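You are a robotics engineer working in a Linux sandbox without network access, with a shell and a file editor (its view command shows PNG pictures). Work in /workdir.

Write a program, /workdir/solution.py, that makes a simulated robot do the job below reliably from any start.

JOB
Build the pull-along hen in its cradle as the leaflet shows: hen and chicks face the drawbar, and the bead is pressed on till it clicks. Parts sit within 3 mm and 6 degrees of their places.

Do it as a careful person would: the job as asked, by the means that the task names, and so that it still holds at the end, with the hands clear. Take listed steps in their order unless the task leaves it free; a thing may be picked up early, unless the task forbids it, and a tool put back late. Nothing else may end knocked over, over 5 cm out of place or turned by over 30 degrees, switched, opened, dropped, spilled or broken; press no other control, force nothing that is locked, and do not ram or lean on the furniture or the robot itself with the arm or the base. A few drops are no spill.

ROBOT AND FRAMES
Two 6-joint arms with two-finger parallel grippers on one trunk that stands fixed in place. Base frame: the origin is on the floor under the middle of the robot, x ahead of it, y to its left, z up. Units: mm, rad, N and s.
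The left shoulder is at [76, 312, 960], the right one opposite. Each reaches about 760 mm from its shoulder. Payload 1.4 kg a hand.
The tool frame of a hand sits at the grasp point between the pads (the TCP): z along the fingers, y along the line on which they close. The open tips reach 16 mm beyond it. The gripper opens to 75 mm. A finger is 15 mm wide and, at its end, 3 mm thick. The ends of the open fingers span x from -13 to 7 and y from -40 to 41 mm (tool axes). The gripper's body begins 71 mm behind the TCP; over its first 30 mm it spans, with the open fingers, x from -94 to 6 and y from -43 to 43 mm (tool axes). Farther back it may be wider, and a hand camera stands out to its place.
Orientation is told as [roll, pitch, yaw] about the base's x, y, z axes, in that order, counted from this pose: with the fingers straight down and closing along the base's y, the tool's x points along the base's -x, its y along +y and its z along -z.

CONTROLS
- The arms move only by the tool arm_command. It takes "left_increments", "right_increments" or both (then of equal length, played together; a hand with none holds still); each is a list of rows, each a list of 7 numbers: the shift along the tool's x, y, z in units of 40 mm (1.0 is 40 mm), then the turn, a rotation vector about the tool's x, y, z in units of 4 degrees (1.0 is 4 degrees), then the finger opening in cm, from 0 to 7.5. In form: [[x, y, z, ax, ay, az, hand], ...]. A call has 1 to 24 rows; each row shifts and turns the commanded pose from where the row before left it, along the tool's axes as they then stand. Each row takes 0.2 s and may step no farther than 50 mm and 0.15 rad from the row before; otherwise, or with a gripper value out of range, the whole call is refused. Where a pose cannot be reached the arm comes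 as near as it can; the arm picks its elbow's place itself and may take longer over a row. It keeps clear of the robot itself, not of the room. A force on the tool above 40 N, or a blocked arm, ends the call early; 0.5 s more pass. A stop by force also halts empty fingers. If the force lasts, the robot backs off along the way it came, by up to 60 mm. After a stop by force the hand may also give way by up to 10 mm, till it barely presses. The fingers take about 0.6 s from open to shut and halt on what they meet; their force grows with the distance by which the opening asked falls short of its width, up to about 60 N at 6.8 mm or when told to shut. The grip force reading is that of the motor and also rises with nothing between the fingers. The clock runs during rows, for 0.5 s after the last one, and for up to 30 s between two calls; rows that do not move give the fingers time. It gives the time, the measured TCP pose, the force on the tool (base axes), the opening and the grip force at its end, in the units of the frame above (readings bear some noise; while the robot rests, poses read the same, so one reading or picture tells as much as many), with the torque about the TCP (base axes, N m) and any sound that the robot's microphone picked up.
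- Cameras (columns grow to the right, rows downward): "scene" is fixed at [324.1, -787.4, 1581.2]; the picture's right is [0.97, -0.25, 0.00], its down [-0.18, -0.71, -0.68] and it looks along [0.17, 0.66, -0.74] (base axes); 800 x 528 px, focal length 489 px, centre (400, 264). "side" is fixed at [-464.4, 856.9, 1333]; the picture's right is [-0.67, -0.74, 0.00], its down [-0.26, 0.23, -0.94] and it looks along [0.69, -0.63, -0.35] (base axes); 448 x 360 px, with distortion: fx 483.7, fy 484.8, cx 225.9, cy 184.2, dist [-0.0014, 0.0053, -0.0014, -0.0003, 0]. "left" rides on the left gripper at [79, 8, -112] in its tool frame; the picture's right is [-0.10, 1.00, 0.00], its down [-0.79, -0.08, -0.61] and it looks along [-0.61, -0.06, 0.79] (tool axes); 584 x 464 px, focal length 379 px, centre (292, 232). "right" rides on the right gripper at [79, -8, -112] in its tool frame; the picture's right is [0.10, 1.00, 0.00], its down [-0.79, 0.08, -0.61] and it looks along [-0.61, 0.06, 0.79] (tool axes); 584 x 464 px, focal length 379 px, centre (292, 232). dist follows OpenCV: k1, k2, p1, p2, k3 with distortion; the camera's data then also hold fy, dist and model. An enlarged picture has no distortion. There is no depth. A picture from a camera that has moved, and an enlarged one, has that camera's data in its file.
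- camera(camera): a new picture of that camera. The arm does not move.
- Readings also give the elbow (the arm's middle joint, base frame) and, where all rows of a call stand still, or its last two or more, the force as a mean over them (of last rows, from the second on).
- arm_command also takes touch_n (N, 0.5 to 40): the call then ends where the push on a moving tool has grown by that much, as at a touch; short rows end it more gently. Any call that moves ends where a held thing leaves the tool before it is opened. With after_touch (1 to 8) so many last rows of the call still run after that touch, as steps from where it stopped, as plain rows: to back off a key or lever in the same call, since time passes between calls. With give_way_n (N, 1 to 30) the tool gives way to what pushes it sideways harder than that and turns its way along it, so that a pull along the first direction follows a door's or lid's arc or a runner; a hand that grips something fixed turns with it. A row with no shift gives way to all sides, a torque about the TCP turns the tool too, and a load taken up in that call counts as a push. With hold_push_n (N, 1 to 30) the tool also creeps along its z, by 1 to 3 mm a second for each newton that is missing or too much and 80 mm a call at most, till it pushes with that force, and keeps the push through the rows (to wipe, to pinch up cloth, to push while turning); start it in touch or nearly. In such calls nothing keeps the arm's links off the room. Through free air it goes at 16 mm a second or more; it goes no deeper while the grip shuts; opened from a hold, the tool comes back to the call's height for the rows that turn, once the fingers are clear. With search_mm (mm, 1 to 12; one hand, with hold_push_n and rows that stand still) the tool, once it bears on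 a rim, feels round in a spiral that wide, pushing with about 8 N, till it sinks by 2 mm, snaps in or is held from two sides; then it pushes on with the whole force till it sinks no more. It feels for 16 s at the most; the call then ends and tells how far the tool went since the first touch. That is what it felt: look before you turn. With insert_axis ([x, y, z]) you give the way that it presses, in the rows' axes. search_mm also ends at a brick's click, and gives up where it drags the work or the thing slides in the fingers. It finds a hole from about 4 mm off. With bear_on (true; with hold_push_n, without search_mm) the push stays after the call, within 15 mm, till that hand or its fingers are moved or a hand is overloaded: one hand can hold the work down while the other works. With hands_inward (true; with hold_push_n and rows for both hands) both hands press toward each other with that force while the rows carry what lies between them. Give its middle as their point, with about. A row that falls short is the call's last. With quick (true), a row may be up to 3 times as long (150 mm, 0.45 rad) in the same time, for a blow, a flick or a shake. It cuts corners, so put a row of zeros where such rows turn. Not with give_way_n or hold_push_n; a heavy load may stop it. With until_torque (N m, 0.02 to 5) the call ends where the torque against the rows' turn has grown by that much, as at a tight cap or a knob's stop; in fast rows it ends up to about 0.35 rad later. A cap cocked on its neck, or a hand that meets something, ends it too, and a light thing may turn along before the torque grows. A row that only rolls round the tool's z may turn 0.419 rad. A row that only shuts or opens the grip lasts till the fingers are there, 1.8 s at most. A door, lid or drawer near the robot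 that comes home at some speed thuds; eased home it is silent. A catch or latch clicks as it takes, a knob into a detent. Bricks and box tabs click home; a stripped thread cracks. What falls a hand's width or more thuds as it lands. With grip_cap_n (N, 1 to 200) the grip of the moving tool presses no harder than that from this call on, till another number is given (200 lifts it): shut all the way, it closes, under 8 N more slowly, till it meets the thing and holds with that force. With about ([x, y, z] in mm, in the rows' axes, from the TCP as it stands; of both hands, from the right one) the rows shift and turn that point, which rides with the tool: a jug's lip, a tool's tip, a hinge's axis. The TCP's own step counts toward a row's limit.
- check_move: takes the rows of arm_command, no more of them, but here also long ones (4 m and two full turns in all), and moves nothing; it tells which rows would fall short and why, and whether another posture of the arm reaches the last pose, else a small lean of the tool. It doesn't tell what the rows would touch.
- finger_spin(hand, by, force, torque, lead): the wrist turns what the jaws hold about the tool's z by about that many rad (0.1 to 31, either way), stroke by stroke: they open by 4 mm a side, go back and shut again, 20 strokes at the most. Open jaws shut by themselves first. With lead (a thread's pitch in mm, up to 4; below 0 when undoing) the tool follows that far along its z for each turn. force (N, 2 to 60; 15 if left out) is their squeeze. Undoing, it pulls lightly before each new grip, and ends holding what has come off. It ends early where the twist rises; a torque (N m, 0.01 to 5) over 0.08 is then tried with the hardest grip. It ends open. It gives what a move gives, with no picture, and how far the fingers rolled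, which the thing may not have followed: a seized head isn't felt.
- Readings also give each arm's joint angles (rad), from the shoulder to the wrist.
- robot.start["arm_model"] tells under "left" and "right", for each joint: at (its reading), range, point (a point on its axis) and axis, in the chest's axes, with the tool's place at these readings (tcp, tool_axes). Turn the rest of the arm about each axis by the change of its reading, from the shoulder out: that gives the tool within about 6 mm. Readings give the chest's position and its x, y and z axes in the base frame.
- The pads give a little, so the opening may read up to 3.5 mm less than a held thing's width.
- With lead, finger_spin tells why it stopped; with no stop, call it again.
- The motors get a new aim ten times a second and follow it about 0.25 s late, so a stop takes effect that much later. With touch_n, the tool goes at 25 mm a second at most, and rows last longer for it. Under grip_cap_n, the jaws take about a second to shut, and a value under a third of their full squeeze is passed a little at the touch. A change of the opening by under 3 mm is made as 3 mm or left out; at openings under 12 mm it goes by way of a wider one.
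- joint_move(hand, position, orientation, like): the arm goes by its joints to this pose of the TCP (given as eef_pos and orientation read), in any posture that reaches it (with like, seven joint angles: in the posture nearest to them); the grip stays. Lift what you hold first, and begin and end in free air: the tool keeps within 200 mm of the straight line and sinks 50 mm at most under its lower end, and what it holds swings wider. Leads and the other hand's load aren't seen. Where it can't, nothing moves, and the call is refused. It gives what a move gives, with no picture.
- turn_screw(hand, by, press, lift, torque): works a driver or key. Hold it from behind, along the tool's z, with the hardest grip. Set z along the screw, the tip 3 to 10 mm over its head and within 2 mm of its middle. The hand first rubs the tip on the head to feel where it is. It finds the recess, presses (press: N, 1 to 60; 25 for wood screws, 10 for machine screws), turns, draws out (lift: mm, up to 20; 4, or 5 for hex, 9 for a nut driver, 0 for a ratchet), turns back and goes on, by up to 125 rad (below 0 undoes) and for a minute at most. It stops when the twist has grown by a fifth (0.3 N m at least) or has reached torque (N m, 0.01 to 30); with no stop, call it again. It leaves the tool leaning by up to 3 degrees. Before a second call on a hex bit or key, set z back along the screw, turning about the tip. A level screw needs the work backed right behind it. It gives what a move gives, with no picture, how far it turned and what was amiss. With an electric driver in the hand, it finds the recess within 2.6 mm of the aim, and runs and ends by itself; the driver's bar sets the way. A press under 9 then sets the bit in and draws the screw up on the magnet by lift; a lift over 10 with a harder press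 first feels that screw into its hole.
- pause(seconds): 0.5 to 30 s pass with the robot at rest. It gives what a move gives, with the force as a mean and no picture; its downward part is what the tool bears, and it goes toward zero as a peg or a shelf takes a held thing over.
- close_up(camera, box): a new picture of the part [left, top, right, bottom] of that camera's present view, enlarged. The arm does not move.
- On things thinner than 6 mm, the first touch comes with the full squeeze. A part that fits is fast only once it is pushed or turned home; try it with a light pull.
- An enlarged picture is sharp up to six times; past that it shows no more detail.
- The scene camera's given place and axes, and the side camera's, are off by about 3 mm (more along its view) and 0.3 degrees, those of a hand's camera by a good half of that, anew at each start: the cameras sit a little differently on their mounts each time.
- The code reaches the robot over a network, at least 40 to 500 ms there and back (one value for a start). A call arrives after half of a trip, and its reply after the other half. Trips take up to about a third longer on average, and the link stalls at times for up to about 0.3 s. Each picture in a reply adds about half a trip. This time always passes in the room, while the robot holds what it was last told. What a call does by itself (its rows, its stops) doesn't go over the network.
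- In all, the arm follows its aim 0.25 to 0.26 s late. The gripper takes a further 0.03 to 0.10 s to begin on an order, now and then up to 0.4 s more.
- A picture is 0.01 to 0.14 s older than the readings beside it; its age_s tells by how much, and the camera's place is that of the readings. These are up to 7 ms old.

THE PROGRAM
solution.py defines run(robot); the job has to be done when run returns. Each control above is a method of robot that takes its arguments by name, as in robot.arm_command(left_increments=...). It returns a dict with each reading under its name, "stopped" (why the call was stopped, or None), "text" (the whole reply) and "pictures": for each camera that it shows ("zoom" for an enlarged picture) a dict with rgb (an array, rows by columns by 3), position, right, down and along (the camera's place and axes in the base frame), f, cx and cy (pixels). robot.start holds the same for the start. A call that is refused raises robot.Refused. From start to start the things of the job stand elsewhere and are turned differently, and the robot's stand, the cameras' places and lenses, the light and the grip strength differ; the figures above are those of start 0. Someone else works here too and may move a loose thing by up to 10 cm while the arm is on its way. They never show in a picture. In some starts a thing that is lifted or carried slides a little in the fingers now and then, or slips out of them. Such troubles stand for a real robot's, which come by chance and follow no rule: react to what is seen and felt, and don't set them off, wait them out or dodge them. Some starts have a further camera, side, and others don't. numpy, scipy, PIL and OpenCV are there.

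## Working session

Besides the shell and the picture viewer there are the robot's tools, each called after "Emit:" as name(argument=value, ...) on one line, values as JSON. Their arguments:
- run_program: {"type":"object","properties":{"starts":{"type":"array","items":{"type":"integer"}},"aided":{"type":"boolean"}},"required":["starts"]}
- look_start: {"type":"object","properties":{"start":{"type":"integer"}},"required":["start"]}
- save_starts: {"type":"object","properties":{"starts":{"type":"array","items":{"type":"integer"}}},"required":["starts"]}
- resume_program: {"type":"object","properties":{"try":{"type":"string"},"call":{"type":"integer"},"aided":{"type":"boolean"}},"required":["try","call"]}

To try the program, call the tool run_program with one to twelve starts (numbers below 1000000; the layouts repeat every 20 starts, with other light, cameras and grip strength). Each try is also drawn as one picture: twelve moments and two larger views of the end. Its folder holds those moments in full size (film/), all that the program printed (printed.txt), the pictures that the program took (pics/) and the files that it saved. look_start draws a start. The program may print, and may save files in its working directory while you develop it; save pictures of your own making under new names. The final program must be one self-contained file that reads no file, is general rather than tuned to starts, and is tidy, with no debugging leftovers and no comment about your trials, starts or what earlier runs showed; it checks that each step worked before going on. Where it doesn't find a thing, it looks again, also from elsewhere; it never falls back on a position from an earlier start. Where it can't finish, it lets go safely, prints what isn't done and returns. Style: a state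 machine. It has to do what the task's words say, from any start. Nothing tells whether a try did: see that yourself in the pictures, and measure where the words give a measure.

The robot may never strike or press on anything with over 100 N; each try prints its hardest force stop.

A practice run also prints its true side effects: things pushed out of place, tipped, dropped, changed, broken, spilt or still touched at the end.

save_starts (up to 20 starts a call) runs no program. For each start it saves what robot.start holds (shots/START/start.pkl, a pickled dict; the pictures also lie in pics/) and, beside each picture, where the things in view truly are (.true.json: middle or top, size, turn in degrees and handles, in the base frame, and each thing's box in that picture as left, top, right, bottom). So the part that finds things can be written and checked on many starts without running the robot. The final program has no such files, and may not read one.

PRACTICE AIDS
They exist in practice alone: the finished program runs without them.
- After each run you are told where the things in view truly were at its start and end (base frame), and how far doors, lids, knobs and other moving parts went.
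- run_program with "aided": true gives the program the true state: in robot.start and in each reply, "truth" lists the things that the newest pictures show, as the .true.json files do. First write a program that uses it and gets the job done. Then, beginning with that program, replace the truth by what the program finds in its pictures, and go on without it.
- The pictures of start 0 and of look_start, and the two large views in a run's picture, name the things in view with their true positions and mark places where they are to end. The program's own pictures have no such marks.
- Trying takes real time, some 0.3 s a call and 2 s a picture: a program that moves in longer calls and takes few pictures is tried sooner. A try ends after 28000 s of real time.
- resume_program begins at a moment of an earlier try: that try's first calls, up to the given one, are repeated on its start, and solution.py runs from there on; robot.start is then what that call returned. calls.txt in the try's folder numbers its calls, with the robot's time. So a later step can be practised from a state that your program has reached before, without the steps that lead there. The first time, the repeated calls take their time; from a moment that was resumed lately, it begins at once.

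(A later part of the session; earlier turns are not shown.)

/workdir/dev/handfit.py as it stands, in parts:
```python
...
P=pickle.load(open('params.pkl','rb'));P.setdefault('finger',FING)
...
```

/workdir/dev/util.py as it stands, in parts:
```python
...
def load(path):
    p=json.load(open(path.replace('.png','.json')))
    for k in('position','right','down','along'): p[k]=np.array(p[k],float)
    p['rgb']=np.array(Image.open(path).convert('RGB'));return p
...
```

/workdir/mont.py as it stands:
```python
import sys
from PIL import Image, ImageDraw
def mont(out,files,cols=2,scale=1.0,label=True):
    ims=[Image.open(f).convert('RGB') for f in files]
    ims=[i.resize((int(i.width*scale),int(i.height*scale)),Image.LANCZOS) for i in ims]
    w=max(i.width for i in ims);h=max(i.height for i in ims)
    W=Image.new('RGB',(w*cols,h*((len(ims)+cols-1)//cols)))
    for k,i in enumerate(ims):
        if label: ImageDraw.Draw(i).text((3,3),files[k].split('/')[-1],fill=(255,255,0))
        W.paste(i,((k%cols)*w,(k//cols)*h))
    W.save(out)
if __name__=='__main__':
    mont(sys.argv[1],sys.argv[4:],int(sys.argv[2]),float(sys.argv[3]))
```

```bash
cd /workdir && cat src/e_vision.py
```

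```text
# ---------------------------------------------------------------- seeing

NEAR = 12.0
OPPONENT = np.array([[0.45, 0.65, 0.35], [1.0, -1.0, 0.0], [0.4, 0.4, -0.8]], np.float32)


def hues(rgb):
    """Colour without brightness."""
    v = np.asarray(rgb, np.float32) + 8
    v = v / v.sum(-1, keepdims=True)
    return np.stack([v[..., 0] - v[..., 1], (v[..., 0] + v[..., 1] - 2 * v[..., 2]) * 0.58], -1)


PAINT_HUES = hues(list(PAINTS.values()))


def likeness(colour, paint):
    """How well hues match paints, 0 to 1; strength of colour counts less than its kind."""
    aim = PAINT_HUES[paint]
    strength = np.linalg.norm(aim, axis=-1) + 1e-6
    along = (colour * aim).sum(-1) / strength - strength
    across = (colour[..., 0] * aim[..., 1] - colour[..., 1] * aim[..., 0]) / strength
    return np.exp(-0.5 * ((along / (0.035 + 0.3 * strength)) ** 2
                          + (across / (0.028 + 0.12 * strength)) ** 2))


class View:
    """A picture, with the camera's place in whatever frame the things are given in."""

    def __init__(self, picture, pose=None, balance=(1, 1, 1)):
        self.rgb = picture["rgb"].astype(np.float32) * np.asarray(balance, np.float32)
        self.height, self.width = self.rgb.shape[:2]
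        self.f = picture["f"]
        self.centre = np.array([picture["cx"], picture["cy"]]) - 0.5
        self.pose = camera_pose(picture) if pose is None else pose

    def pixels(self, points):
        """Pixels of points in the camera's frame."""
        return self.centre + self.f * points[..., :2] / np.maximum(points[..., 2:], 1e-3)

    def project(self, points):
        return self.pixels(place(inv(self.pose), points))

    def on_level(self, pixels, height):
        rays = np.c_[(pixels - self.centre) / self.f, np.ones(len(pixels))] @ self.pose[:3, :3].T
        eye = self.pose[:3, 3]
        return eye + rays * ((height - eye[2]) / np.minimum(rays[:, 2], -1e-6))[:, None]

    def inside(self, pixels, margin=3):
        return np.all((pixels >= margin) & (pixels < [self.width - margin, self.height - margin]), -1)

    def sample(self, pixels):
        flat = pixels.reshape(len(pixels), -1, 2).astype(np.float32)
        got = cv2.remap(self.rgb, flat, None, cv2.INTER_LINEAR, borderMode=cv2.BORDER_REPLICATE)
        return got.reshape(pixels.shape[:-1] + (3,))


def camera_pose(picture):
    u, _, vt = np.linalg.svd(np.column_stack([picture[k] for k in ("right", "down", "along")]))
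    return frame(picture["position"], u @ vt)


def in_front(loop):
    """The part of a polygon that lies before the camera."""
    kept = []
    for a, b in zip(loop, np.roll(loop, -1, 0)):
        if a[2] >= NEAR:
            kept.append(a)
        if (a[2] >= NEAR) != (b[2] >= NEAR):
            kept.append(a + (b - a) * (NEAR - a[2]) / (b[2] - a[2]))
    return np.array(kept).reshape(-1, 3)


class Drawing:
    """What a view should show of some bodies, each a (shape, pose) pair."""

    def __init__(self, view, bodies):
        self.view, self.bodies = view, bodies
        size = (view.height, view.width)
        self.nearness = np.zeros(size, np.float32)
        self.face = np.zeros(size, np.int32)
        self.planes, self.owners, self.paints = [np.array([[0, 0, -1, -1e9]])], [[-1]], [[-1]]
        self.across = ((np.arange(view.width) - view.centre[0]) / view.f).astype(np.float32)
        self.down = ((np.arange(view.height) - view.centre[1]) / view.f).astype(np.float32)
        for number, (shape, pose) in enumerate(bodies):
            self._draw(number, shape, inv(view.pose) @ pose)
        self.planes = np.vstack(self.planes)
        self.body = np.concatenate(self.owners)[self.face]
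        self.paint = np.concatenate(self.paints)[self.face]

    def _draw(self, number, shape, T):
        view = self.view
        points = place(T, shape.points)
        pixels = view.pixels(points)
        whole = points[:, 2].min() >= NEAR
        if points[:, 2].max() < NEAR or (whole and (
                np.any(pixels.max(0) < 0) or np.any(pixels.min(0) > [view.width, view.height]))):
            return
        normals = shape.normals @ T[:3, :3].T
        reach = (normals * place(T, shape.anchors)).sum(1)
        first = sum(len(planes) for planes in self.planes)
        self.planes.append(np.c_[normals, reach])
        self.owners.append(np.full(len(reach), number))
        self.paints.append(shape.paints)
        fixed = np.round(np.clip(pixels, -1e6, 1e6) * 16).astype(np.int32)
        for face in np.nonzero(reach < -1e-6)[0]:
            loops = shape.loops[face]
            if whole or points[loops[0], 2].min() >= NEAR:
                polygons = [fixed[loop] for loop in loops]
            else:
                polygons = [np.round(view.pixels(in_front(points[loop])) * 16).astype(np.int32)
                            for loop in loops]
                polygons = [p for p in polygons if len(p)]
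                if not polygons:
                    continue
            u, v, w, h = cv2.boundingRect(polygons[0])
            u0, v0 = max(u >> 4, 0), max(v >> 4, 0)
            u1, v1 = min(((u + w) >> 4) + 2, view.width), min(((v + h) >> 4) + 2, view.height)
            if u0 >= u1 or v0 >= v1:
                continue
            mask = np.zeros((v1 - v0, u1 - u0), np.uint8)
            corner = np.array([u0 << 4, v0 << 4], np.int32)
            cv2.fillPoly(mask, [p - corner for p in polygons], 1, shift=4)
            a, b, c = (normals[face] / reach[face]).tolist()
            near = a * self.across[u0:u1] + (b * self.down[v0:v1, None] + c)
            np.minimum(near, 1 / max(points[loops[0], 2].min(), NEAR), out=near)
            box = np.s_[v0:v1, u0:u1]
            wins = (near > self.nearness[box]) & mask.view(bool)
            self.nearness[box][wins] = near[wins]
            self.face[box][wins] = first + face

    def at(self, layer, pixels):
        u, v = np.moveaxis(np.round(pixels).astype(int), -1, 0)
        return layer[np.clip(v, 0, self.view.height - 1), np.clip(u, 0, self.view.width - 1)]

    def edges(self, number, spacing=5.0, most=700):
        """Points along the edges of one body that should be seen, as a dict of arrays."""
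        view = self.view
        shape, pose = self.bodies[number]
        T = inv(view.pose) @ pose
        points = place(T, shape.points)
        facing = ((shape.normals @ T[:3, :3].T) * place(T, shape.anchors)).sum(1) < 0
        first, second = facing[shape.edge_faces].T
        chosen = np.nonzero(((first != second) | (first & second & shape.sharp))
                            & ~shape.plain[shape.edge_faces[:, 0]])[0]
        ends = points[shape.edges[chosen]]
        length = np.linalg.norm(ends[:, 1] - ends[:, 0], axis=1)
        seen = np.linalg.norm(np.diff(view.pixels(ends), axis=1)[:, 0], axis=1)
        seen = np.minimum(seen, length * view.f / 40)
        count = np.where(seen < 2.0, 0, np.maximum(1, np.round(seen / spacing))).astype(int)
        edge = np.repeat(chosen, count)
        share = np.concatenate([(np.arange(n) + 0.5) / n for n in count if n] + [np.zeros(0)])
        a, b = points[shape.edges[edge, 0]], points[shape.edges[edge, 1]]
        p = a + (b - a) * share[:, None]
        pixel = view.pixels(p)
        tangent = unit(view.pixels(p + 1e-3 * (b - a)) - pixel + 1e-12)
        flipped = ~first[edge]
        normal = np.c_[-tangent[:, 1], tangent[:, 0]] * np.where(flipped, -1, 1)[:, None]
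        paint = shape.paints[shape.edge_faces[edge, flipped.astype(int)]]
        outline = first[edge] != second[edge]
        inner, outer = pixel - 2.0 * normal, pixel + 2.0 * normal
        beyond = self.at(self.paint, outer)
        good = (p[:, 2] > 2 * NEAR) & view.inside(pixel) & (self.at(self.body, inner) == number)
        for side in (-4.5, -1.5, 1.5, 4.5):
            probe = pixel + side * normal
            plane = self.planes[self.at(self.face, probe)]
            clear = (plane[:, :3] * p).sum(1) - plane[:, 3] > -0.15 - (abs(side) + 1) * p[:, 2] / view.f
            good &= clear | ((abs(side) > 2) & (self.at(self.body, probe) == number))
        kept = np.nonzero(good)[0]
        kept = kept[np.linspace(0, len(kept) - 1, min(most, len(kept))).astype(int)]
        found = dict(point=place(inv(T), p), pixel=pixel, normal=normal, paint=paint, beyond=beyond,
                     outline=outline & (beyond != paint), edge=edge, share=share)
        return {key: value[kept] for key, value in found.items()}


def edge_scores(view, edges, reach, blur=1.0):
    """For each edge point, how much like that edge the picture is at steps across it."""
    step = 0.5 * blur
    side = int(np.ceil(reach / step)) + 8
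    steps = np.arange(-side, side + 1) * step
    normal = edges["normal"]
    tangent = np.c_[normal[:, 1], -normal[:, 0]]
    line = edges["pixel"][:, None] + steps[None, :, None] * normal[:, None]
    colour = np.mean([view.sample(line + t * blur * tangent[:, None]) for t in (-1.5, 0, 1.5)], 0)
    taps = np.arange(-4, 5, dtype=np.float32)
    kernel = taps * np.exp(-taps ** 2 / (2 * 1.5 ** 2))
    slope = cv2.filter2D(colour @ OPPONENT.T, -1, kernel[None] / np.abs(kernel).sum() * 2)
    strength = np.linalg.norm(slope, axis=2)[:, 8:-8]
    hue = hues(cv2.blur(colour, (3, 1)))
    match = likeness(hue, edges["paint"][:, None])
    inner, outer = match[:, 3:-13], match[:, 13:-3]
    contrast = strength / (colour.mean(2)[:, 8:-8] * 0.08 + 5)
    score = np.tanh(contrast) * (0.08 + inner)
    score *= np.where(edges["outline"][:, None], 0.45 + np.maximum(inner - outer, 0), 0.1 + 0.6 * outer)
    return steps[8:-8], strength, score


def edge_candidates(view, edges, reach, blur=1.0, keep=3):
    """The best few places across each edge point where an edge is seen, and their scores."""
    steps, strength, score = edge_scores(view, edges, reach + blur, blur)
    before, here, after = strength[:, :-2], strength[:, 1:-1], strength[:, 2:]
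    score = score[:, 1:-1] * ((here >= before) & (here > after))
    where = steps[1:-1] + 0.25 * blur * (before - after) / np.minimum(before - 2 * here + after, -1e-6)
    best = np.argsort(-score, 1)[:, :keep]
    return np.take_along_axis(where, best, 1), np.take_along_axis(score, best, 1)


def best_shift(view, edges, reach, stride=2.0, blur=1.5):
    """The shift in the picture that lays an outline best on what is seen, and its score."""
    chosen = np.nonzero(edges["outline"])[0]
    chosen = chosen[np.linspace(0, len(chosen) - 1, min(160, len(chosen))).astype(int)]
    if len(chosen) < 6:
        return np.zeros(2), 0.0
    steps = np.arange(-int(reach / stride), int(reach / stride) + 1) * stride
    shifts = np.stack(np.meshgrid(steps, steps), -1).reshape(-1, 2)
    shifts = shifts[np.linalg.norm(shifts, axis=1) <= reach]
    at = edges["pixel"][chosen, None] + shifts
    across = max(2.0, stride) * edges["normal"][chosen, None]
    inner, outer = view.sample(at - across), view.sample(at + across)
    paint = edges["paint"][chosen, None]
    contrast = np.linalg.norm((inner - outer) @ OPPONENT.T, axis=2) / (inner.mean(2) * 0.15 + 10)
    within, without = likeness(hues(inner), paint), likeness(hues(outer), paint)
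    score = np.tanh(contrast) * (0.08 + within) * (0.45 + np.maximum(within - without, 0))
    total = score.mean(0) * (1 - 0.2 * (shifts ** 2).sum(1) / reach ** 2)
    return shifts[total.argmax()], total.max()


def motion_rows(view, T, edges):
    """How each edge point moves across its edge (px) with a small step of the body's frame T."""
    C = inv(view.pose) @ T
    p = place(C, edges["point"])
    pull = np.c_[edges["normal"], -(edges["normal"] * p[:, :2]).sum(1) / p[:, 2]] * view.f / p[:, 2:]
    pull = pull @ C[:3, :3]
    moved = ((view.pixels(p) - edges["pixel"]) * edges["normal"]).sum(1)
    return np.c_[pull, np.cross(edges["point"], pull)], moved


def match(where, score, moved, width):
    """Each edge point's miss (px) to its likeliest candidate, and that match's weight."""
    miss = where - moved[:, None]
    merit = score / (1 + (miss / width) ** 2) ** 2
    best = merit.argmax(1)[:, None]
    return np.take_along_axis(miss, best, 1)[:, 0], np.take_along_axis(merit, best, 1)[:, 0]


class Fit:
    """Lays some bodies, which move as one, on the edges seen in views.

    pivot is a frame that moves with them and sigma how far it may be off, along its axes (mm,
    rad), or a covariance. motion is the result: it takes the bodies to where they are seen.
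    """

    def __init__(self, views, bodies, movers, pivot, sigma, search=0.0):
        sigma = np.asarray(sigma, float)
        self.prior = np.linalg.inv(sigma if sigma.ndim == 2 else np.diag(sigma ** 2))
        self.views, self.bodies, self.movers = views, bodies, list(movers)
        self.start = self.pose = pivot
        self.covariance = np.linalg.inv(self.prior)
        self.count, self.support, self.shares = 0, 0.0, {}
        if search > 6:
            self._jump(search)
        for reach, blur, width in ((12, 1.5, 3.5), (6, 1.2, 2.0), (3, 1.0, 0.8)):
            if search > reach / 3 or reach == 3:
                self._refine(reach, blur, width)

    @property
    def motion(self):
        return self.pose @ inv(self.start)

    def _edges(self, view):
        bodies = [(shape, self.motion @ T if i in self.movers else T)
                  for i, (shape, T) in enumerate(self.bodies)]
        drawing = Drawing(view, bodies)
        parts = []
        for i in self.movers:
            edges = drawing.edges(i)
            edges["point"] = place(inv(self.pose) @ bodies[i][1], edges["point"])
            edges["body"] = np.full(len(edges["point"]), i)
            parts.append(edges)
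        return {key: np.concatenate([p[key] for p in parts]) for key in parts[0]}

    def _solve(self, rows, miss, weight, step):
        information = rows.T @ (rows * weight[:, None]) + self.prior
        self.covariance = np.linalg.inv(information)
        return step + self.covariance @ (rows.T @ (weight * miss)
                                         + self.prior @ (offset(self.pose, self.start) - step))

    def _jump(self, reach):
        view = self.views[0]
        edges = self._edges(view)
        shift, _ = best_shift(view, edges, reach, max(2.0, reach / 18))
        rows, _ = motion_rows(view, self.pose, edges)
        weight = np.full(len(rows), 2.0 / max(len(rows), 1))
        self.pose = nudged(self.pose, self._solve(rows, edges["normal"] @ shift, weight, np.zeros(6)))

    def _refine(self, reach, blur, width):
        rows, where, score, outline, body = [], [], [], [], []
        for view in self.views:
            edges = self._edges(view)
            if width > 3:
                edges = {key: value[edges["outline"]] for key, value in edges.items()}
            if len(edges["point"]) < 4:
                continue
            found = edge_candidates(view, edges, reach, blur)
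            rows.append(motion_rows(view, self.pose, edges)[0])
            where.append(found[0])
            score.append(found[1])
            outline.append(edges["outline"])
            body.append(edges["body"])
        if not rows:
            self.count, self.support, self.shares = 0, 0.0, {}
            return
        rows, where, score, outline, body = map(np.concatenate, (rows, where, score, outline, body))
        step = np.zeros(6)
        for spread in np.geomspace(0.7 * reach, width, 7):
            miss, merit = match(where, score, rows @ step, spread)
            step = self._solve(rows, miss, 0.5 * merit / (0.5 * spread + 0.4) ** 2, step)
        self.pose = nudged(self.pose, step)
        hit = match(where, score, rows @ step, 2.0)[1] > 0.12
        self.count = int((hit & outline).sum())
        self.support = self.count / max(outline.sum(), 1)
        self.shares = {i: hit[outline & (body == i)].mean() for i in self.movers
                       if (outline & (body == i)).sum() >= 8}
```

```bash
cd /workdir && cat dev/models.py dev/util.py dev/rec.py dev/simple.py dev/handfit.py; python3 -c "
import pickle;P=pickle.load(open('dev/params.pkl','rb'))
for k,v in P.items(): print(k, v if not hasattr(v,'round') else v.round(1).tolist())
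" | cut -c1-400
```

```text
def tenoned(o,width,depth):
    o=np.array(o,float);o[0,1]=o[-1,1]=0;w=width/2
    return np.vstack([o,[(-w,0),(-w,-depth+2),(-w+1.5,-depth),(w-1.5,-depth),(w,-depth+2),(w,0)]])
def along_x(y,z): return frame([0,y,z])@UPRIGHT
def make(name,P):
    s=Shape()
    if name=='chassis':
        hw,f,r,t,b=P['ch'];y,w,l,c=P['slot_hen'];sc=P['slot_chick']
        s.slab('green',[(-hw,r),(hw,r),(hw,f),(-hw,f)],-t,0,b,[(oblong(0,y,w,l),c)]+[(oblong(0,yy,sc[3],sc[4]),sc[5]) for yy in sc[:3]])
        yf,yr,z,ra,tip,c,hx,hr=P['axle']
        for yy in(yf,yr):
            s.turned('beech',[(ra,hw),(ra,tip-c),(ra-c,tip)],at=along_x(yy,z))
            s.turned('beech',[(ra-c,-tip),(ra,-tip+c),(ra,-hw)],at=along_x(yy,z))
        y,w,h,r,top,c=P['post']
        s.slab('beech',oblong(0,y,w,w),0,h).turned('beech',[(r,h),(r,top-c),(r-c,top)],16,at=frame([0,y,0]))
    if name=='cradle':
        hw,hl,z0,z1,bw,b1,b0,bt,y1,y2,th,xo,tt=P['cradle']
        s.slab('cradle',oblong(0,0,2*hw,2*hl),z0,z1)
        for sg in(1,-1): s.slab('cradle',oblong(0,sg*(b1+b0)/2,2*bw,b1-b0),z1,bt)
        for y in(y1,y2):
            s.slab('cradle',oblong(0,y,2*xo,2*th),z1,tt,plain=True)
    if name=='wheel':
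        R,w,b,rh,wh,bh,rb,cb=P['wheel']
        s.turned(['beech']*2+['red']*5+['beech']*6,[(rh-bh,-wh),(rh,-wh+bh),(rh,-w),(R-b,-w),(R,-w+b),(R,w-b),(R-b,w),(rh,w),(rh,wh-bh),(rh-bh,wh),(rb+cb,wh),(rb,wh-cb),(rb,-wh+cb),(rb+cb,-wh)] ,32,at=UPRIGHT,tube=True) if False else None
        s.turned(['beech']*2+['red']*5+['beech']*7,[(rh-bh,-wh),(rh,-wh+bh),(rh,-w),(R-b,-w),(R,-w+b),(R,w-b),(R-b,w),(rh,w),(rh,wh-bh),(rh-bh,wh),(rb+cb,wh),(rb,wh-cb),(rb,-wh+cb),(rb+cb,-wh)] ,32,at=UPRIGHT,tube=True)
    if name=='pin':
        R,h0,h1,b,r,c=P['pin']
        s.turned('walnut',[(r-c,0),(r,c),(r,h0),(R-b,h0),(R,h0+b),(R,h1-b),(R-b,h1)])
    if name=='bar':
        o=P['bar'];t,b,q,c,y,r,c2=P['barh']
        o=np.vstack([o[1:],o[1:-1][::-1]*[-1,1]])
        s.slab('walnut',o,0,t,b,[(oblong(0,0,q,q),c),(circle(0,y,r,16),c2)])
    if name=='bead': s.turned('bead',P['bead'],24)
    if name in('teal','orange','blue','comb'):
        s.slab('red' if name=='comb' else name,tenoned(P[name],11,11 if name=='comb' else 14),-5,5,.8,at=UPRIGHT)
    if name=='chick':
        t,b,ey,ez,er=P['chickx']
        o=np.array(P['chick']);o[0,1]=o[-1,1]=0
        s.slab('yellow',o,-t,t,b,at=UPRIGHT).slab('yellow',oblong(0,-7.5,17,15),-6,6,at=UPRIGHT,plain=True)
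        s.slab('dark',circle(ey,ez,er,10),-t-.1,t+.1,at=UPRIGHT)
        s.slab('orange',[(18,37),(25,34),(18,31)],-3,3,at=UPRIGHT,plain=True)
    if name=='wing':
        t,b,y,r,c=P['wingx']
        s.slab('walnut',P['wing'],-t,t,b,[(circle(y,0,r,16),c),(circle(-y,0,r,16),c)],at=UPRIGHT)
    if name=='hen':
        t,ti,b,y1,y2,z,r,tip,c,ey,ez,er=P['henx'];o=np.array(P['hen']);o[0,1]=o[-1,1]=0;o[10,1]=o[9,1];o[15,1]=o[14,1]
        s.slab('birch',o,ti,t,b,at=UPRIGHT).slab('birch',o,-t,-ti,b,at=UPRIGHT)
        k=P['sock'];w=k[4]/2
        def notch(y,z): return [(y+w,z),(y+w,z-14),(y-w,z-14),(y-w,z)]
        core=np.vstack([o[:10],notch(k[0],o[9,1]),o[10:15]]+[notch(y,o[14,1]) for y in k[1:4]]+[o[15:]])
        s.slab('beech',core,-ti,ti,at=UPRIGHT)
        s.slab('birch',oblong(0,-7.5,41,15),-5.5,5.5,at=UPRIGHT,plain=True)
        for y in(y1,y2):
            s.turned('beech',[(r,t),(r,tip-c),(r-c,tip)],16,at=along_x(y,z)).turned('beech',[(r-c,-tip),(r,-tip+c),(r,-t)],16,at=along_x(y,z))
        s.slab('dark',circle(ey,ez,er,12),-t-.1,t+.1,at=UPRIGHT)
        for n,pt in(('beak','yellow'),('wattle','red')): s.slab(pt,P[n][:-1],-P[n][-1,0],P[n][-1,0],at=UPRIGHT)
    if name in('tray1','tray2'):
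        x0,x1,y0,y1,h=P[name];s.slab('board',[(x0,y0),(x1,y0),(x1,y1),(x0,y1)],0,h)
    return s.done()
FING=np.array([[16,-5,6,0,2.5],[6,-14,6.5,.3,4.5],[-5,-22,7,.7,7.5],[-15,-29,7,1,12],[-25,-39,7,1.5,17],[-35,-52,7.5,2,24],[-45,-70,8,2.5,32],[-52,-92,8,3,37],[-66,-92,8,3,37]],float)
def finger(F,sg):
    return Shape().loft('dark',[(wound([(x0,sg*y0),(x1,sg*y0),(x1,sg*y1),(x0,sg*y1)],1),z) for z,x0,x1,y0,y1 in F[::-1]]).done()
_make=make
def make(name,P):
    if name=='fingerA': return finger(P['finger'],1)
    if name=='fingerB': return finger(P['finger'],-1)
    if name=='palm': return Shape().slab('dark',oblong(-44,0,102,100),-100,-58,plain=True).done()
    return _make(name,P)
import json,glob,pickle,numpy as np,cv2
from PIL import Image
np.set_printoptions(precision=2,suppress=True,linewidth=200)
NAMES=['ch0','ch1','ch2','ch3','hen','bar','fa','fb','wa','wb','ca','cb','wh','pin']
def load(path):
    p=json.load(open(path.replace('.png','.json')))
    for k in('position','right','down','along'): p[k]=np.array(p[k],float)
    p['rgb']=np.array(Image.open(path).convert('RGB'));return p
def zoom(st,n): return load(sorted(glob.glob(f'/workdir/runs/006_start{st}/pics/*_zoom.png'))[NAMES.index(n)])
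def proj(p,P):
    q=np.asarray(P,float)-p['position'];z=q@p['along']
    return np.stack([p['cx']+p['f']*(q@p['right'])/z,p['cy']+p['f']*(q@p['down'])/z],-1)
def back(p,uv,O,n):
    uv=np.atleast_2d(uv);d=np.outer((uv[:,0]-p['cx'])/p['f'],p['right'])+np.outer((uv[:,1]-p['cy'])/p['f'],p['down'])+p['along']
    t=((np.asarray(O)-p['position'])@n)/(d@n);return p['position']+d*t[:,None]
def rect(p,O,a,b,ar,br,s=6,grid=10,gamma=.8):
    A=np.arange(ar[0],ar[1],1/s);B=np.arange(br[1],br[0],-1/s)
    P=np.asarray(O)+A[None,:,None]*np.asarray(a)+B[:,None,None]*np.asarray(b)
    uv=(proj(p,P)-.5).astype(np.float32)
    im=cv2.remap(p['rgb'],uv[...,0],uv[...,1],cv2.INTER_CUBIC)
    im=(255*(im/255.)**gamma).astype(np.uint8);o=im.copy()
    for x in range(int(np.ceil(ar[0]/grid))*grid,int(ar[1])+1,grid):
        u=int(round((x-ar[0])*s));cv2.line(o,(u,0),(u,im.shape[0]),(0,255,255),1)
    for y in range(int(np.ceil(br[0]/grid))*grid,int(br[1])+1,grid):
        v=int(round((br[1]-y)*s));cv2.line(o,(0,v),(im.shape[1],v),(0,255,255),1)
    im=cv2.addWeighted(im,.72,o,.28,0)
    for x in range(int(np.ceil(ar[0]/grid))*grid,int(ar[1])+1,grid): cv2.putText(im,str(x),(int((x-ar[0])*s)+2,12),0,.38,(255,255,0),1)
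    for y in range(int(np.ceil(br[0]/grid))*grid,int(br[1])+1,grid): cv2.putText(im,str(y),(2,int((br[1]-y)*s)-2),0,.38,(255,255,0),1)
    return im
def tile(ims,cols,out):
    w=max(i.shape[1] for i in ims);h=max(i.shape[0] for i in ims)
    W=np.zeros((h*((len(ims)+cols-1)//cols),w*cols,3),np.uint8)
    for k,i in enumerate(ims): W[(k//cols)*h:(k//cols)*h+i.shape[0],(k%cols)*w:(k%cols)*w+i.shape[1]]=i
    Image.fromarray(W).save(out)
def truth(st):
    d={}
    for x in json.load(open(f'/workdir/shots/{st%20}/pics/000_scene.true.json'))['things']: d.setdefault(x['name'],[]).append(x)
    return d
def Rz(a):
    a=np.radians(a);return np.array([[np.cos(a),-np.sin(a),0],[np.sin(a),np.cos(a),0],[0,0,1]])
import sys;sys.path.insert(0,'/workdir/src')
def calls(run):
    "list of (name, kw, reply, tag, picture-with-rgb or None)"
    log=pickle.load(open(f'/workdir/runs/{run}/calls.pkl','rb'));files=[f for f in sorted(glob.glob(f'/workdir/runs/{run}/pics/*.png'),key=lambda f:int(f.split('/')[-1].split('_')[0])) if not f.split('/')[-1].startswith('000')]
    out=[];k=0;last=None
    for name,kw,r,tag,n in log:
        if 'left_eef_pos' in r: last=r
        f=None
        if name in('camera','close_up'): f=files[k];k+=1
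        out.append(dict(name=name,kw=kw,r=r,state=last,tag=tag,file=f))
    return out


class Recorder:
    """dev only: logs all calls"""
    def __init__(self, robot):
        self.robot = robot; self.start = robot.start; self.Refused = robot.Refused; self.log = []; self.npic = 0; self.tag = ''
        self.log.append(('start', {}, self.strip(robot.start), '', 0))
    def strip(self, r):
        o = {k: v for k, v in r.items() if k != 'pictures'}
        o['pictures'] = {c: {k: v for k, v in p.items() if k != 'rgb'} for c, p in r.get('pictures', {}).items()}
        return o
    def __getattr__(self, name):
        def call(**kw):
            r = getattr(self.robot, name)(**kw)
            if r.get('pictures'): self.npic += 1
            self.log.append((name, kw, self.strip(r), self.tag, self.npic))
            return r
        return call
    def save(self):
        import pickle
        pickle.dump(self.log, open('calls.pkl', 'wb'))


def reading(r,h):
    return frame(r[h+'_eef_pos'], Rotation.from_euler('xyz',r[h+'_orientation']).as_matrix()@HAND_DOWN)
class Simple:
    def __init__(s,robot,h):
        s.robot=robot;s.h=h;s.r=robot.start;s.gap=75;s.chain=Chain(h,[60,300 if h=='left' else -300,960])
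    @property
    def T(s): return reading(s.r,s.h)
    def rows(s,goal,speed=35):
        A=s.T;d,a=apart(A,goal);n=int(max(1,np.ceil(max(d/speed,a/7))))
        rv=offset(A,goal)[3:];P=[frame(A[:3,3]+(goal[:3,3]-A[:3,3])*k/n,A[:3,:3]@rot(rv*k/n)) for k in range(n+1)]
        return [list(offset(a,b)/([40]*3+[np.radians(4)]*3))+[s.gap/10] for a,b in zip(P,P[1:])]
    def go(s,goal,n=1,speed=35,**kw):
        for k in range(n):
            rows=s.rows(goal,speed)
            for i in range(0,len(rows),24):
                s.r=s.robot.arm_command(**{s.h+'_increments':rows[i:i+24]},**kw)
                if s.r['stopped']: print('STOP',s.r['stopped']);return
    def grip(s,g,**kw):
        s.gap=g;s.r=s.robot.arm_command(**{s.h+'_increments':[[0]*6+[g/10]]},**kw)
def ori(pitch=0,yaw=0,lean=0):
    return turn(Z,yaw)@turn(Y,-pitch)@turn(X,lean)@HAND_DOWN
from shapeopt import *
P=pickle.load(open('params.pkl','rb'));P.setdefault('finger',FING)
def hand_balance(p):
    v=View(p);c=v.sample(v.project(np.array([[x,y,740.] for x in range(350,800,10) for y in range(-600,450,10)]))[None])[0]
    uv=v.project(np.array([[x,y,740.] for x in range(350,800,10) for y in range(-600,450,10)]));c=c[v.inside(uv)]
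    c=c[(np.linalg.norm(hues(c),axis=1)<.12)&(c.mean(1)>80)];m=np.median(c,0);return m.mean()/m*[1.03,1,.97]
def fit_run(run,st,show=()):
    S={n:make(n,P) for n in set(l[1] for l in layout(P))|{'fingerA','fingerB','palm'}}
    G=[frame([550.2,-100.1,796.7])]+tray_truth(st);W=[(S[s],G[g]@T) for _,s,g,T in layout(P)]
    out=[];ims=[];bal={}
    for i,c in enumerate(calls(run)):
        if not c['file'] or c['tag'] not in('chassis','tray'): continue
        p=load(c['file']);h=c['kw']['camera'];T=reading(c['state'],h);g=c['state'][h+'_finger_gap']
        bal.setdefault(h,hand_balance(p));v=View(p,balance=bal[h])
        H=[(S['fingerA'],T@frame([0,g/2,0])),(S['fingerB'],T@frame([0,-g/2,0])),(S['palm'],T)]
        t=time.time();f=Fit([v],W+H,range(len(W)),T,[6,6,6,.06,.06,.06],search=50)
        W2=[(s,f.motion@A) for s,A in W];f2=Fit([v],W2+H,range(len(W)),f.pose,[6,6,6,.06,.06,.06],search=5);M=f2.motion@f.motion
        true=inv(M)@T;d=offset(T,true);q=np.delete(c['state'][h+'_joint angles'],2)
        print(len(out),h,q,d[:3],np.degrees(d[3:]),f2.count,round(f2.support,2),np.sqrt(np.diag(f2.covariance))[:3],round(time.time()-t,1))
        if len(out) in show: ims.append(overlay(v,[(s,M@A) for s,A in W]+H))
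        out.append(dict(h=h,q=q,T=T,true=true,cov=f2.covariance,support=f2.support,i=i,file=c['file'],state=c['state']))
    if ims: tile(ims,3,'/tmp/a.png')
    return out
if __name__=='__main__':
    pickle.dump(fit_run('007_start2',2,(0,4,10,14,19,28)),open('hand007.pkl','wb'))
ch [29.0, 174.8, -174.8, 22.1, 1.0]
slot_hen [65.9, 13.5, 42.7, -0.0]
slot_chick [-50.0, -99.0, -147.9, 14.7, 18.5, 1.0]
axle [107.9, -107.9, -11.0, 8.0, 73.0, 1.8, 63.5, 3.3]
post [154.8, 10.0, 9.6, 4.0, 20.0, 1.0]
cradle [32.0, 194.8, -56.3, -48.6, 19.6, 186.8, 160.1, -14.0, 24.0, -62.0, 8.0, 38.0, -10.0]
wheel [28.0, 7.0, 2.0, 14.1, 12.0, -0.0, 8.5, 1.2]
pin [6.5, 18.5, 34.5, 2.0, 3.8, 1.2]
bar [[14.0, -15.0], [14.0, -16.0], [12.0, 42.1], [10.4, 48.1], [6.0, 52.5], [-0.0, 54.1]]
barh [8.8, 0.0, 10.9, -0.0, 42.1, 4.0, -0.0]
bead [[6.0, 0.0], [9.5, 3.0], [11.0, 7.5], [11.5, 12.0], [11.0, 16.5], [9.5, 21.0], [6.0, 24.0]]
teal [[7.4, 1.5], [7.0, 15.2], [8.5, 31.3], [8.3, 41.6], [4.3, 51.8], [-2.8, 60.7], [-6.8, 60.0], [-11.3, 49.7], [-12.9, 39.4], [-10.8, 28.0], [-8.2, 17.1], [-7.3, 9.1], [-8.0, 1.5]]
orange [[7.6, 1.5], [5.4, 16.9], [3.5, 32.0], [-0.4, 43.2], [-8.2, 51.7], [-19.5, 56.9], [-22.7, 54.5], [-22.5, 44.3], [-19.8, 34.2], [-13.8, 23.7], [-9.9, 16.0], [-8.2, 9.6], [-7.7, 1.5]]
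blue [[6.0, 1.5], [3.8, 12.7], [-0.0, 23.5], [-3.6, 30.9], [-10.6, 38.4], [-21.1, 41.9], [-32.4, 39.8], [-33.7, 36.1], [-29.7, 28.6], [-24.4, 22.4], [-14.0, 14.5], [-9.9, 8.0], [-9.0, 1.5]]
comb [[13.7, 1.0], [19.4, 9.6], [17.4, 15.6], [12.3, 16.7], [7.4, 12.6], [5.4, 20.6], [0.4, 23.7], [-4.6, 20.6], [-6.8, 12.7], [-11.6, 16.6], [-16.6, 15.6], [-18.6, 9.3], [-13.4, 1.0]]
chick [[9.6, 1.0], [17.6, 6.2], [19.0, 16.2], [15.9, 25.0], [18.2, 33.9], [18.7, 37.8], [14.4, 44.5], [6.8, 46.5], [-0.2, 42.9], [-3.0, 35.7], [-2.1, 26.7], [-10.8, 23.5], [-21.1, 26.6], [-19.0, 16.6], [-17.0, 8.3], [-11.7, 1.0]]
chickx [7.0, 1.0, 10.3, 37.1, 1.5]
wing [[28.3, -6.6], [29.3, 2.8], [22.2, 14.0], [8.1, 17.0], [-11.9, 11.0], [-28.8, 12.0], [-22.5, -4.0], [-11.7, -15.5], [5.3, -18.0], [20.3, -14.5]]
wingx [5.0, 1.0, 13.0, 2.1, -1.7]
hen [[27.5, 1.0], [26.1, 10.8], [40.1, 18.7], [51.9, 33.5], [57.9, 52.5], [57.9, 71.7], [55.8, 88.5], [59.7, 98.9], [59.0, 113.3], [52.9, 122.6], [26.9, 122.0], [21.8, 110.3], [18.7, 95.2], [11.7, 83.4], [1.5, 78.5], [-59.0, 78.0], [-58.3, 53.4], [-52.1, 33.4], [-40.0, 18.4], [-26.2, 10.5], [-28.3, 1.0]]
henx [10.4, 5.3, 0.8, 18.0, -8.0, 46.5, 3.5, 25.0, 1.2, 45.1, 105.0, 3.0]
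sock [38.0, -3.4, -20.8, -38.8, 10.8]
beak [[59.0, 112.5], [72.7, 105.3], [59.8, 99.7], [4.0, 0.0]]
wattle [[59.6, 98.7], [63.3, 97.5], [66.6, 89.6], [61.9, 84.5], [56.3, 88.2], [3.0, 0.0]]
tray1 [-105.0, 94.9, -142.0, 48.0, 16.9]
tray2 [-244.1, 25.8, -111.3, 98.6, 21.9]
lay2 [[0.8, -6.3], [-74.1, 77.5], [-74.1, 9.5], [-74.2, -57.4], [-149.1, 69.2], [-149.1, 3.4], [-149.1, -72.5], [-219.1, 64.6], [-219.1, -3.3], [-219.1, -71.3]]
layw [-0.5, 1.5, 0.0]
```

```bash
cd /workdir && cat dev/shapefit.py dev/shapeopt.py; cat dev/k.py | head -20; cat build.sh; ls runs; ls start0/pics; cat shots/0/pics/000_scene.true.json | head -50
```

```text
import sys,time
from util import *
import util
src=''.join(open(f).read() for f in('../src/a_math.py','../src/b_kin.py','../src/c_shape.py','../src/e_vision.py','simple.py','models.py'));exec(src)
def overlay(view,bodies,s=1,which=None,gamma=.75):
    D=Drawing(view,bodies);im=cv2.resize((255*(np.clip(view.rgb,0,255)/255)**gamma).astype(np.uint8),None,fx=s,fy=s,interpolation=cv2.INTER_CUBIC)
    for i in(which if which is not None else range(len(bodies))):
        e=D.edges(i,3,3000)
        for p,o in zip(e['pixel'],e['outline']): cv2.circle(im,tuple(np.round(((p+.5)*s-.5)*16).astype(int)),10,(255,0,255) if o else (0,255,255),-1,cv2.LINE_AA,4)
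    return im
def tray_truth(st):
    d=truth(st);out=[]
    for names,loc in((['red wheel','walnut linchpin'],[(0,0),(0,-94),(70,0),(70,-94),(-75,25),(-75,-23),(-75,-71),(-75,-119)]),(['wooden hen','walnut wing','red comb','teal tail feather','orange tail feather','blue tail feather'],[(0,0),(-150,3.26),(-150,-72.8),(-150,69.25),(-75,75),(-75,1.72),(-75,-72.14)])):
        W=np.array([x['centre'][:2] for n in names for x in d[n]]);L=np.array(loc,float)
        a,b=L-L.mean(0),W-W.mean(0);an=np.degrees(np.arctan2(np.sum(a[:,0]*b[:,1]-a[:,1]*b[:,0]),np.sum(a*b)))
        R=Rz(an);out.append(frame(np.r_[W.mean(0)-R[:2,:2]@L.mean(0),740],R))
    b=d['walnut drawbar'][0];R=Rz(b['yaw']+90);out.append(frame(np.array(b['centre'])+R@[0,-20,-5],R))
    return out
def layout(P):
    "name, shape, group, local pose"
    L=[('chassis','chassis',0,frame()),('cradle','cradle',0,frame()),('tray1','tray1',1,frame()),('tray2','tray2',2,frame()),('bar','bar',3,frame())]
    for x,y in[(0,0),(0,-94),(70,0),(70,-94)]: L.append(('wheel','wheel',1,frame([x,y,33+P['layw'][0]])))
    for y in(25,-23,-71,-119): L.append(('pin','pin',1,frame([-75,y,6])))
    for n,(x,y) in zip(['hen','teal','orange','blue','comb','wing','wing','chick','chick','chick'],P['lay2']):
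        L.append((n,n,2,frame([x,y,P['tray2'][4]+(2+P['layw'][1] if n=='wing' else 0)],turn(X,3) if n=='blue' else None)))
    return L
if __name__=='__main__':
    from params0 import P
    t=time.time();S={n:make(n,P) for n in set(l[1] for l in layout(P))};print(time.time()-t)
    ims=[]
    for st,n in((2,'ch0'),(2,'hen'),(2,'wh'),(2,'ca'),(2,'wa'),(2,'ch3')):
        G=[frame([550,-100,796])]+tray_truth(st)
        t=time.time();ims.append(overlay(View(zoom(st,n)),[(S[s],G[g]@T) for _,s,g,T in layout(P)]));print(time.time()-t)
    tile(ims,2,'/tmp/a.png')
from shapefit import *
import os,scipy.sparse as sp
def balance_of(st):
    p=load(f'/workdir/shots/{st}/pics/000_scene.png');v=View(p)
    c=v.sample(v.project(np.array([[x,y,740.] for x in range(400,800,25) for y in range(-300,120,25)]))[None])[0]
    h=np.linalg.norm(hues(c),axis=1);c=c[(c.mean(1)>np.percentile(c.mean(1),50))];m=np.median(c,0);return m.mean()/m*[1.03,1,.97]
DEP={'chassis':['ch','slot_hen','slot_chick','axle','post'],'cradle':['cradle'],'wheel':['wheel'],'pin':['pin'],'bar':['bar','barh'],'teal':['teal'],'orange':['orange'],'blue':['blue'],'comb':['comb'],'chick':['chick','chickx'],'wing':['wing','wingx'],'hen':['hen','henx','sock','beak','wattle'],'tray1':['tray1'],'tray2':['tray2'],'bead':['bead']}
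def save(P,f='params.pkl'): pickle.dump(P,open(f,'wb'))
def optimise(P,views,cams,poses,bodies_of,sched,free,shape_sigma=1.5,P0=None):
    """views: list of (View, camkey, basepose); cams: key->[delta frame, sigma6]; poses: key->[T, T0, sigma6]; bodies_of(view idx,P)->list of (shape name, pose key, local T)"""
    P0=P0 or {k:v.copy() for k,v in P.items()}
    cols={};n=0
    for k in free: cols['P',k]=n;n+=P[k].size
    for k in cams: cols['C',k]=n;n+=6
    for k in poses: cols['T',k]=n;n+=6
    for reach,blur,width in sched:
        names=set(b[0] for i in range(len(views)) for b in bodies_of(i,P));S={s:make(s,P) for s in names}
        dV={}
        for s in names:
            dV[s]=[]
            for k in DEP.get(s,[]):
                if k in free:
                    for j in range(P[k].size):
                        Q=dict(P);Q[k]=P[k].copy();Q[k].flat[j]+=.01;d=(make(s,Q).points-S[s].points)/.01
                        if np.abs(d).max()>1e-6: dV[s].append((cols['P',k]+j,d))
        Js=[];Ws=[];Ss=[];own=[]
        for i,(v,ck,base) in enumerate(views):
            v.pose=base@cams[ck][0];B=bodies_of(i,P);W=[(S[s],poses[k][0]@T) for s,k,T in B];D=Drawing(v,W)
            dL=[]
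            for k in('lay2','layw'):
                if k in free:
                    for j in range(P[k].size):
                        Q=dict(P);Q[k]=P[k].copy();Q[k].flat[j]+=1;dL.append((cols['P',k]+j,[b[2][:3,3]-a[2][:3,3] for a,b in zip(B,bodies_of(i,Q))]))
            for b,(s,k,T) in enumerate(B):
                e=D.edges(b,6,500)
                if len(e['pixel'])<3: continue
                if width>2.5:
                    e={kk:x[e['outline']] for kk,x in e.items()}
                    if len(e['pixel'])<3: continue
                wh,sc=edge_candidates(v,e,reach,blur);J=np.zeros((len(wh),n),np.float32)
                r,_=motion_rows(v,W[b][1],e);ab=S[s].edges[e['edge']]
                for c,d in dV[s]: J[:,c]=((d[ab[:,0]]*(1-e['share'][:,None])+d[ab[:,1]]*e['share'][:,None])*r[:,:3]).sum(1)
                for c,d in dL: J[:,c]=r[:,:3]@(T[:3,:3].T@d[b])
                J[:,cols['T',k]:cols['T',k]+6]=motion_rows(v,poses[k][0],dict(e,point=place(T,e['point'])))[0]
                J[:,cols['C',ck]:cols['C',ck]+6]=-motion_rows(v,v.pose,dict(e,point=place(inv(v.pose)@W[b][1],e['point'])))[0]
                Js.append(sp.csr_matrix(J));Ws.append(wh);Ss.append(sc);own+=[s]*len(wh)
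        J=sp.vstack(Js).tocsr().astype(float);wh=np.vstack(Ws);sc=np.vstack(Ss);own=np.array(own)
        pri=np.zeros(n);r0=np.zeros(n)
        for k in free: c=cols['P',k];pri[c:c+P[k].size]=1/(shape_sigma*(5 if k in('cradle','tray1','tray2','lay2') else 1))**2;r0[c:c+P[k].size]=(P0[k]-P[k]).ravel()
        for k,(d,s) in cams.items(): c=cols['C',k];pri[c:c+6]=1/np.array(s)**2;r0[c:c+6]=offset(d,frame())
        for k,(T,T0,s) in poses.items(): c=cols['T',k];pri[c:c+6]=1/np.array(s)**2;r0[c:c+6]=offset(T,T0)
        x=np.zeros(n)
        for wd in np.geomspace(max(width,reach*.6),width,6):
            m,w=match(wh,sc,J@x,wd);w=w/(.5*wd+.7)**2*.5
            H=(J.T@sp.diags(w)@J).toarray()+np.diag(pri);x=x+np.linalg.solve(H,J.T@(w*m)+pri*(r0-x))
        m,w=match(wh,sc,J@x,1.5)
        print(reach,width,' '.join(f'{s}:{np.mean((np.abs(m)<1)[own==s]):.2f}' for s in sorted(names) if (own==s).any()),flush=True)
        for k in free: c=cols['P',k];P[k]=P[k]+x[c:c+P[k].size].reshape(P[k].shape)
        for k in cams: c=cols['C',k];cams[k][0]=nudged(cams[k][0],x[c:c+6])
        for k in poses: c=cols['T',k];poses[k][0]=nudged(poses[k][0],x[c:c+6])
    return P
if __name__=='__main__':
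    from params0 import P
    P['tray2'][:]=[-248,28,-115,100,22];P['cradle'][:2]=[34,197];P['tray1'][:]=[-97,93,-142,40,22];P['lay2'][7:,0]=-220;P['lay2'][7:,1]=[65,-7,-77]
    views=[];cams={};poses={};meta=[];r=np.radians
    S={n:make(n,P) for n in set(l[1] for l in layout(P))}
    for st in(2,7,11,15,5,13):
        bal=balance_of(st);G=[frame([550,-100,796])]+tray_truth(st)
        for g,T in enumerate(G): poses[st,g]=[T,T,[[1,1,3,1e-4,1e-4,r(.3)],[.2,.2,.05,1e-4,1e-4,r(.15)],[.2,.2,.05,1e-4,1e-4,r(.15)],[.5,.5,.05,1e-4,1e-4,r(.5)]][g]]
        sh=[]
        for n in NAMES:
            v=View(zoom(st,n),balance=bal);views.append((v,st,v.pose.copy()));meta.append(st)
            if n in('fa','fb','wa','ca','cb','wh'):
                D=Drawing(v,[(S[s],G[g]@T) for _,s,g,T in layout(P)]);E=[D.edges(i) for i in range(5,len(D.bodies))];e={k:np.concatenate([x[k] for x in E]) for k in E[0]}
                sh.append(best_shift(v,e,45)[0]/v.f)
        a=np.median(sh,0);print(st,bal,a*1e3)
        cams[st]=[frame(R=rot([a[1],-a[0],0])),[3,3,5,r(.3),r(.3),r(.3)]]
    def bodies_of(i,P): return [(s,(meta[i],g),T) for _,s,g,T in layout(P)]
    P0={k:v.copy() for k,v in P.items()}
    optimise(P,views,cams,poses,bodies_of,[(20,2,6),(12,1.5,4)],['lay2','tray1','tray2'],P0=P0)
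    optimise(P,views,cams,poses,bodies_of,[(16,1.5,4),(10,1.5,3),(6,1,2),(4,1,1.5),(3,1,1),(3,1,1)],[k for k in P if k!='bead'],P0=P0)
    save(P);pickle.dump((cams,poses),open('scenefit.pkl','wb'))
    for k,v in P.items(): print(k,np.round(v,1).tolist())
    for st in cams: print(st,poses[st,0][0][:3,3],yaw_of(poses[st,0][0]),offset(frame(),cams[st][0])*[1,1,1,57,57,57])
    S={n:make(n,P) for n in set(l[1] for l in layout(P))};ims=[]
    for st,n in((2,'ch0'),(2,'hen'),(7,'wh'),(2,'ca'),(11,'fb'),(15,'ch3')):
        i=meta.index(st)+NAMES.index(n);v,ck,base=views[i];v.pose=base@cams[ck][0]
        ims.append(overlay(v,[(S[s],poses[k][0]@T) for s,k,T in bodies_of(i,P)]))
    tile(ims,2,'/tmp/a.png')
import numpy as np
import cv2
from scipy.spatial.transform import Rotation

X, Y, Z = np.eye(3)


# ---------------------------------------------------------------- frames

def unit(v):
    v = np.asarray(v, float)
    return v / np.linalg.norm(v, axis=-1, keepdims=True)


def rot(vec):
    return cv2.Rodrigues(np.asarray(vec, float))[0]


def rotvec(R):
    return Rotation.from_matrix(R).as_rotvec()
#!/bin/bash
cat "$@" > /workdir/solution.py; python3 -c "import ast;ast.parse(open('/workdir/solution.py').read())"
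002_start0
003_start2
004_start2
005_start2
006_start11
006_start13
006_start15
006_start2
006_start5
006_start7
007_start2
000_left.json
000_left.png
000_right.json
000_right.png
000_scene.json
000_scene.png
000_side.json
000_side.png
{"time_s": 0.0, "things": [{"name": "red wheel", "centre": [576.0, 337.0, 773.0], "size": [54.0, 24.0, 54.0], "yaw": -71.0, "tilt": 0, "foot_top_z": [746.0, 800.0], "box": [380, 148, 394, 167]}, {"name": "walnut linchpin", "centre": [497.0, 337.0, 763.0], "size": [13.0, 13.0, 35.0], "yaw": -71.0, "tilt": 0, "foot_top_z": [746.0, 781.0]}, {"name": "red wheel", "centre": [606.0, 248.0, 773.0], "size": [54.0, 24.0, 54.0], "yaw": -71.0, "tilt": 0, "foot_top_z": [746.0, 800.0], "box": [398, 164, 413, 185]}, {"name": "walnut linchpin", "centre": [512.0, 291.0, 763.0], "size": [13.0, 13.0, 35.0], "yaw": -71.0, "tilt": 0, "foot_top_z": [746.0, 781.0], "box": [365, 167, 370, 176]}, {"name": "red wheel", "centre": [642.0, 359.0, 773.0], "size": [54.0, 24.0, 54.0], "yaw": -71.0, "tilt": 0, "foot_top_z": [746.0, 800.0], "box": [400, 140, 415, 159]}, {"name": "walnut linchpin", "centre": [527.0, 246.0, 763.0], "size": [13.0, 13.0, 35.0], "yaw": -71.0, "tilt": 0, "foot_top_z": [746.0, 781.0], "box": [374, 177, 379, 185]}, {"name": "red wheel", "centre": [672.0, 270.0, 773.0], "size": [54.0, 24.0, 54.0], "yaw": -71.0, "tilt": 0, "foot_top_z": [746.0, 800.0], "box": [419, 156, 434, 176]}, {"name": "walnut linchpin", "centre": [543.0, 200.0, 763.0], "size": [13.0, 13.0, 35.0], "yaw": -71.0, "tilt": 0, "foot_top_z": [746.0, 781.0], "box": [384, 186, 389, 195]}, {"name": "walnut drawbar", "centre": [389.0, 251.0, 745.0], "size": [70.0, 28.0, 10.0], "yaw": -100.0, "tilt": 0, "foot_top_z": [740.0, 750.0], "box": [320, 186, 331, 205]}, {"name": "wooden hen", "centre":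 [636.0, -454.0, 816.0], "size": [132.0, 50.0, 138.0], "yaw": -99.0, "tilt": 0, "foot_top_z": [747.0, 885.0], "box": [511, 346, 549, 435]}, {"name": "walnut wing", "centre": [488.0, -427.0, 764.0], "size": [58.0, 10.0, 37.0], "yaw": -99.0, "tilt": 0, "foot_top_z": [746.0, 783.0], "box": [434, 400, 445, 429]}, {"name": "walnut wing", "centre": [477.0, -503.0, 764.0], "size": [58.0, 10.0, 37.0], "yaw": -99.0, "tilt": 0, "foot_top_z": [746.0, 783.0], "box": [440, 441, 452, 474]}, {"name": "red comb", "centre": [499.0, -362.0, 768.0], "size": [38.0, 10.0, 35.0], "yaw": -99.0, "tilt": 0, "foot_top_z": [751.0, 786.0], "box": [430, 371, 438, 390]}, {"name": "teal tail feather", "centre": [574.0, -368.0, 786.0], "size": [21.0, 10.0, 75.0], "yaw": -99.0, "tilt": 0, "foot_top_z": [748.0, 823.0], "box": [469, 359, 480, 380]}, {"name": "orange tail feather", "centre": [562.0, -441.0, 784.0], "size": [31.0, 10.0, 71.0], "yaw": -99.0, "tilt": 0, "foot_top_z": [748.0, 819.0], "box": [476, 398, 489, 414]}, {"name": "blue tail feather", "centre": [551.0, -513.0, 776.0], "size": [41.0, 10.0, 56.0], "yaw": -99.0, "tilt": 3, "foot_top_z": [747.0, 805.0], "box": [484, 441, 499, 460]}]}
```

View /workdir/start0/pics/000_scene.png

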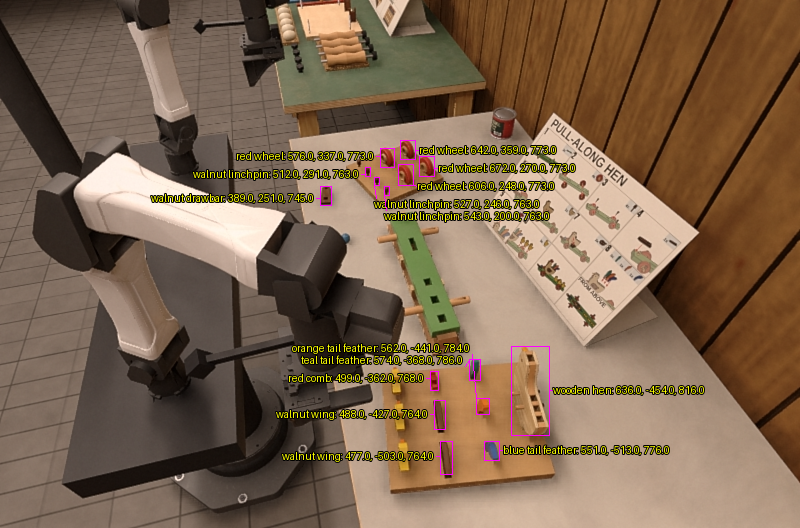

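```bash
cd /workdir && for r in 002_start0 003_start2 004_start2 005_start2; do echo $r; ls runs/$r/pics | grep png | tr '\n' ' '; echo; done; cat runs/002_start0/calls.txt | head -30
```

```text
002_start0
000_left.png 000_right.png 000_scene.png 000_side.png 001_zoom.png 002_zoom.png 003_zoom.png 004_zoom.png 005_zoom.png 006_zoom.png 007_zoom.png 008_zoom.png 009_zoom.png 010_zoom.png 011_zoom.png 
003_start2
000_left.png 000_right.png 000_scene.png 000_side.png 001_zoom.png 002_zoom.png 003_zoom.png 004_zoom.png 005_zoom.png 006_zoom.png 007_zoom.png 008_zoom.png 009_zoom.png 010_zoom.png 011_zoom.png 012_zoom.png 013_zoom.png 014_zoom.png 
004_start2
000_left.png 000_right.png 000_scene.png 000_side.png 
005_start2
000_left.png 000_right.png 000_scene.png 000_side.png 049_left.png 
1 0.1 s close_up
2 0.7 s close_up
3 1.2 s close_up
4 1.7 s close_up
5 2.2 s close_up
6 2.7 s close_up
7 3.2 s close_up
8 3.7 s close_up
9 4.3 s close_up
10 4.8 s close_up
11 5.3 s close_up
```

```bash
cd /workdir && python3 mont.py /tmp/a.png 4 0.45 runs/002_start0/pics/0{01,02,03,04,05,06,07,08,09,10,11}_zoom.png
```

```text
(no output)
```

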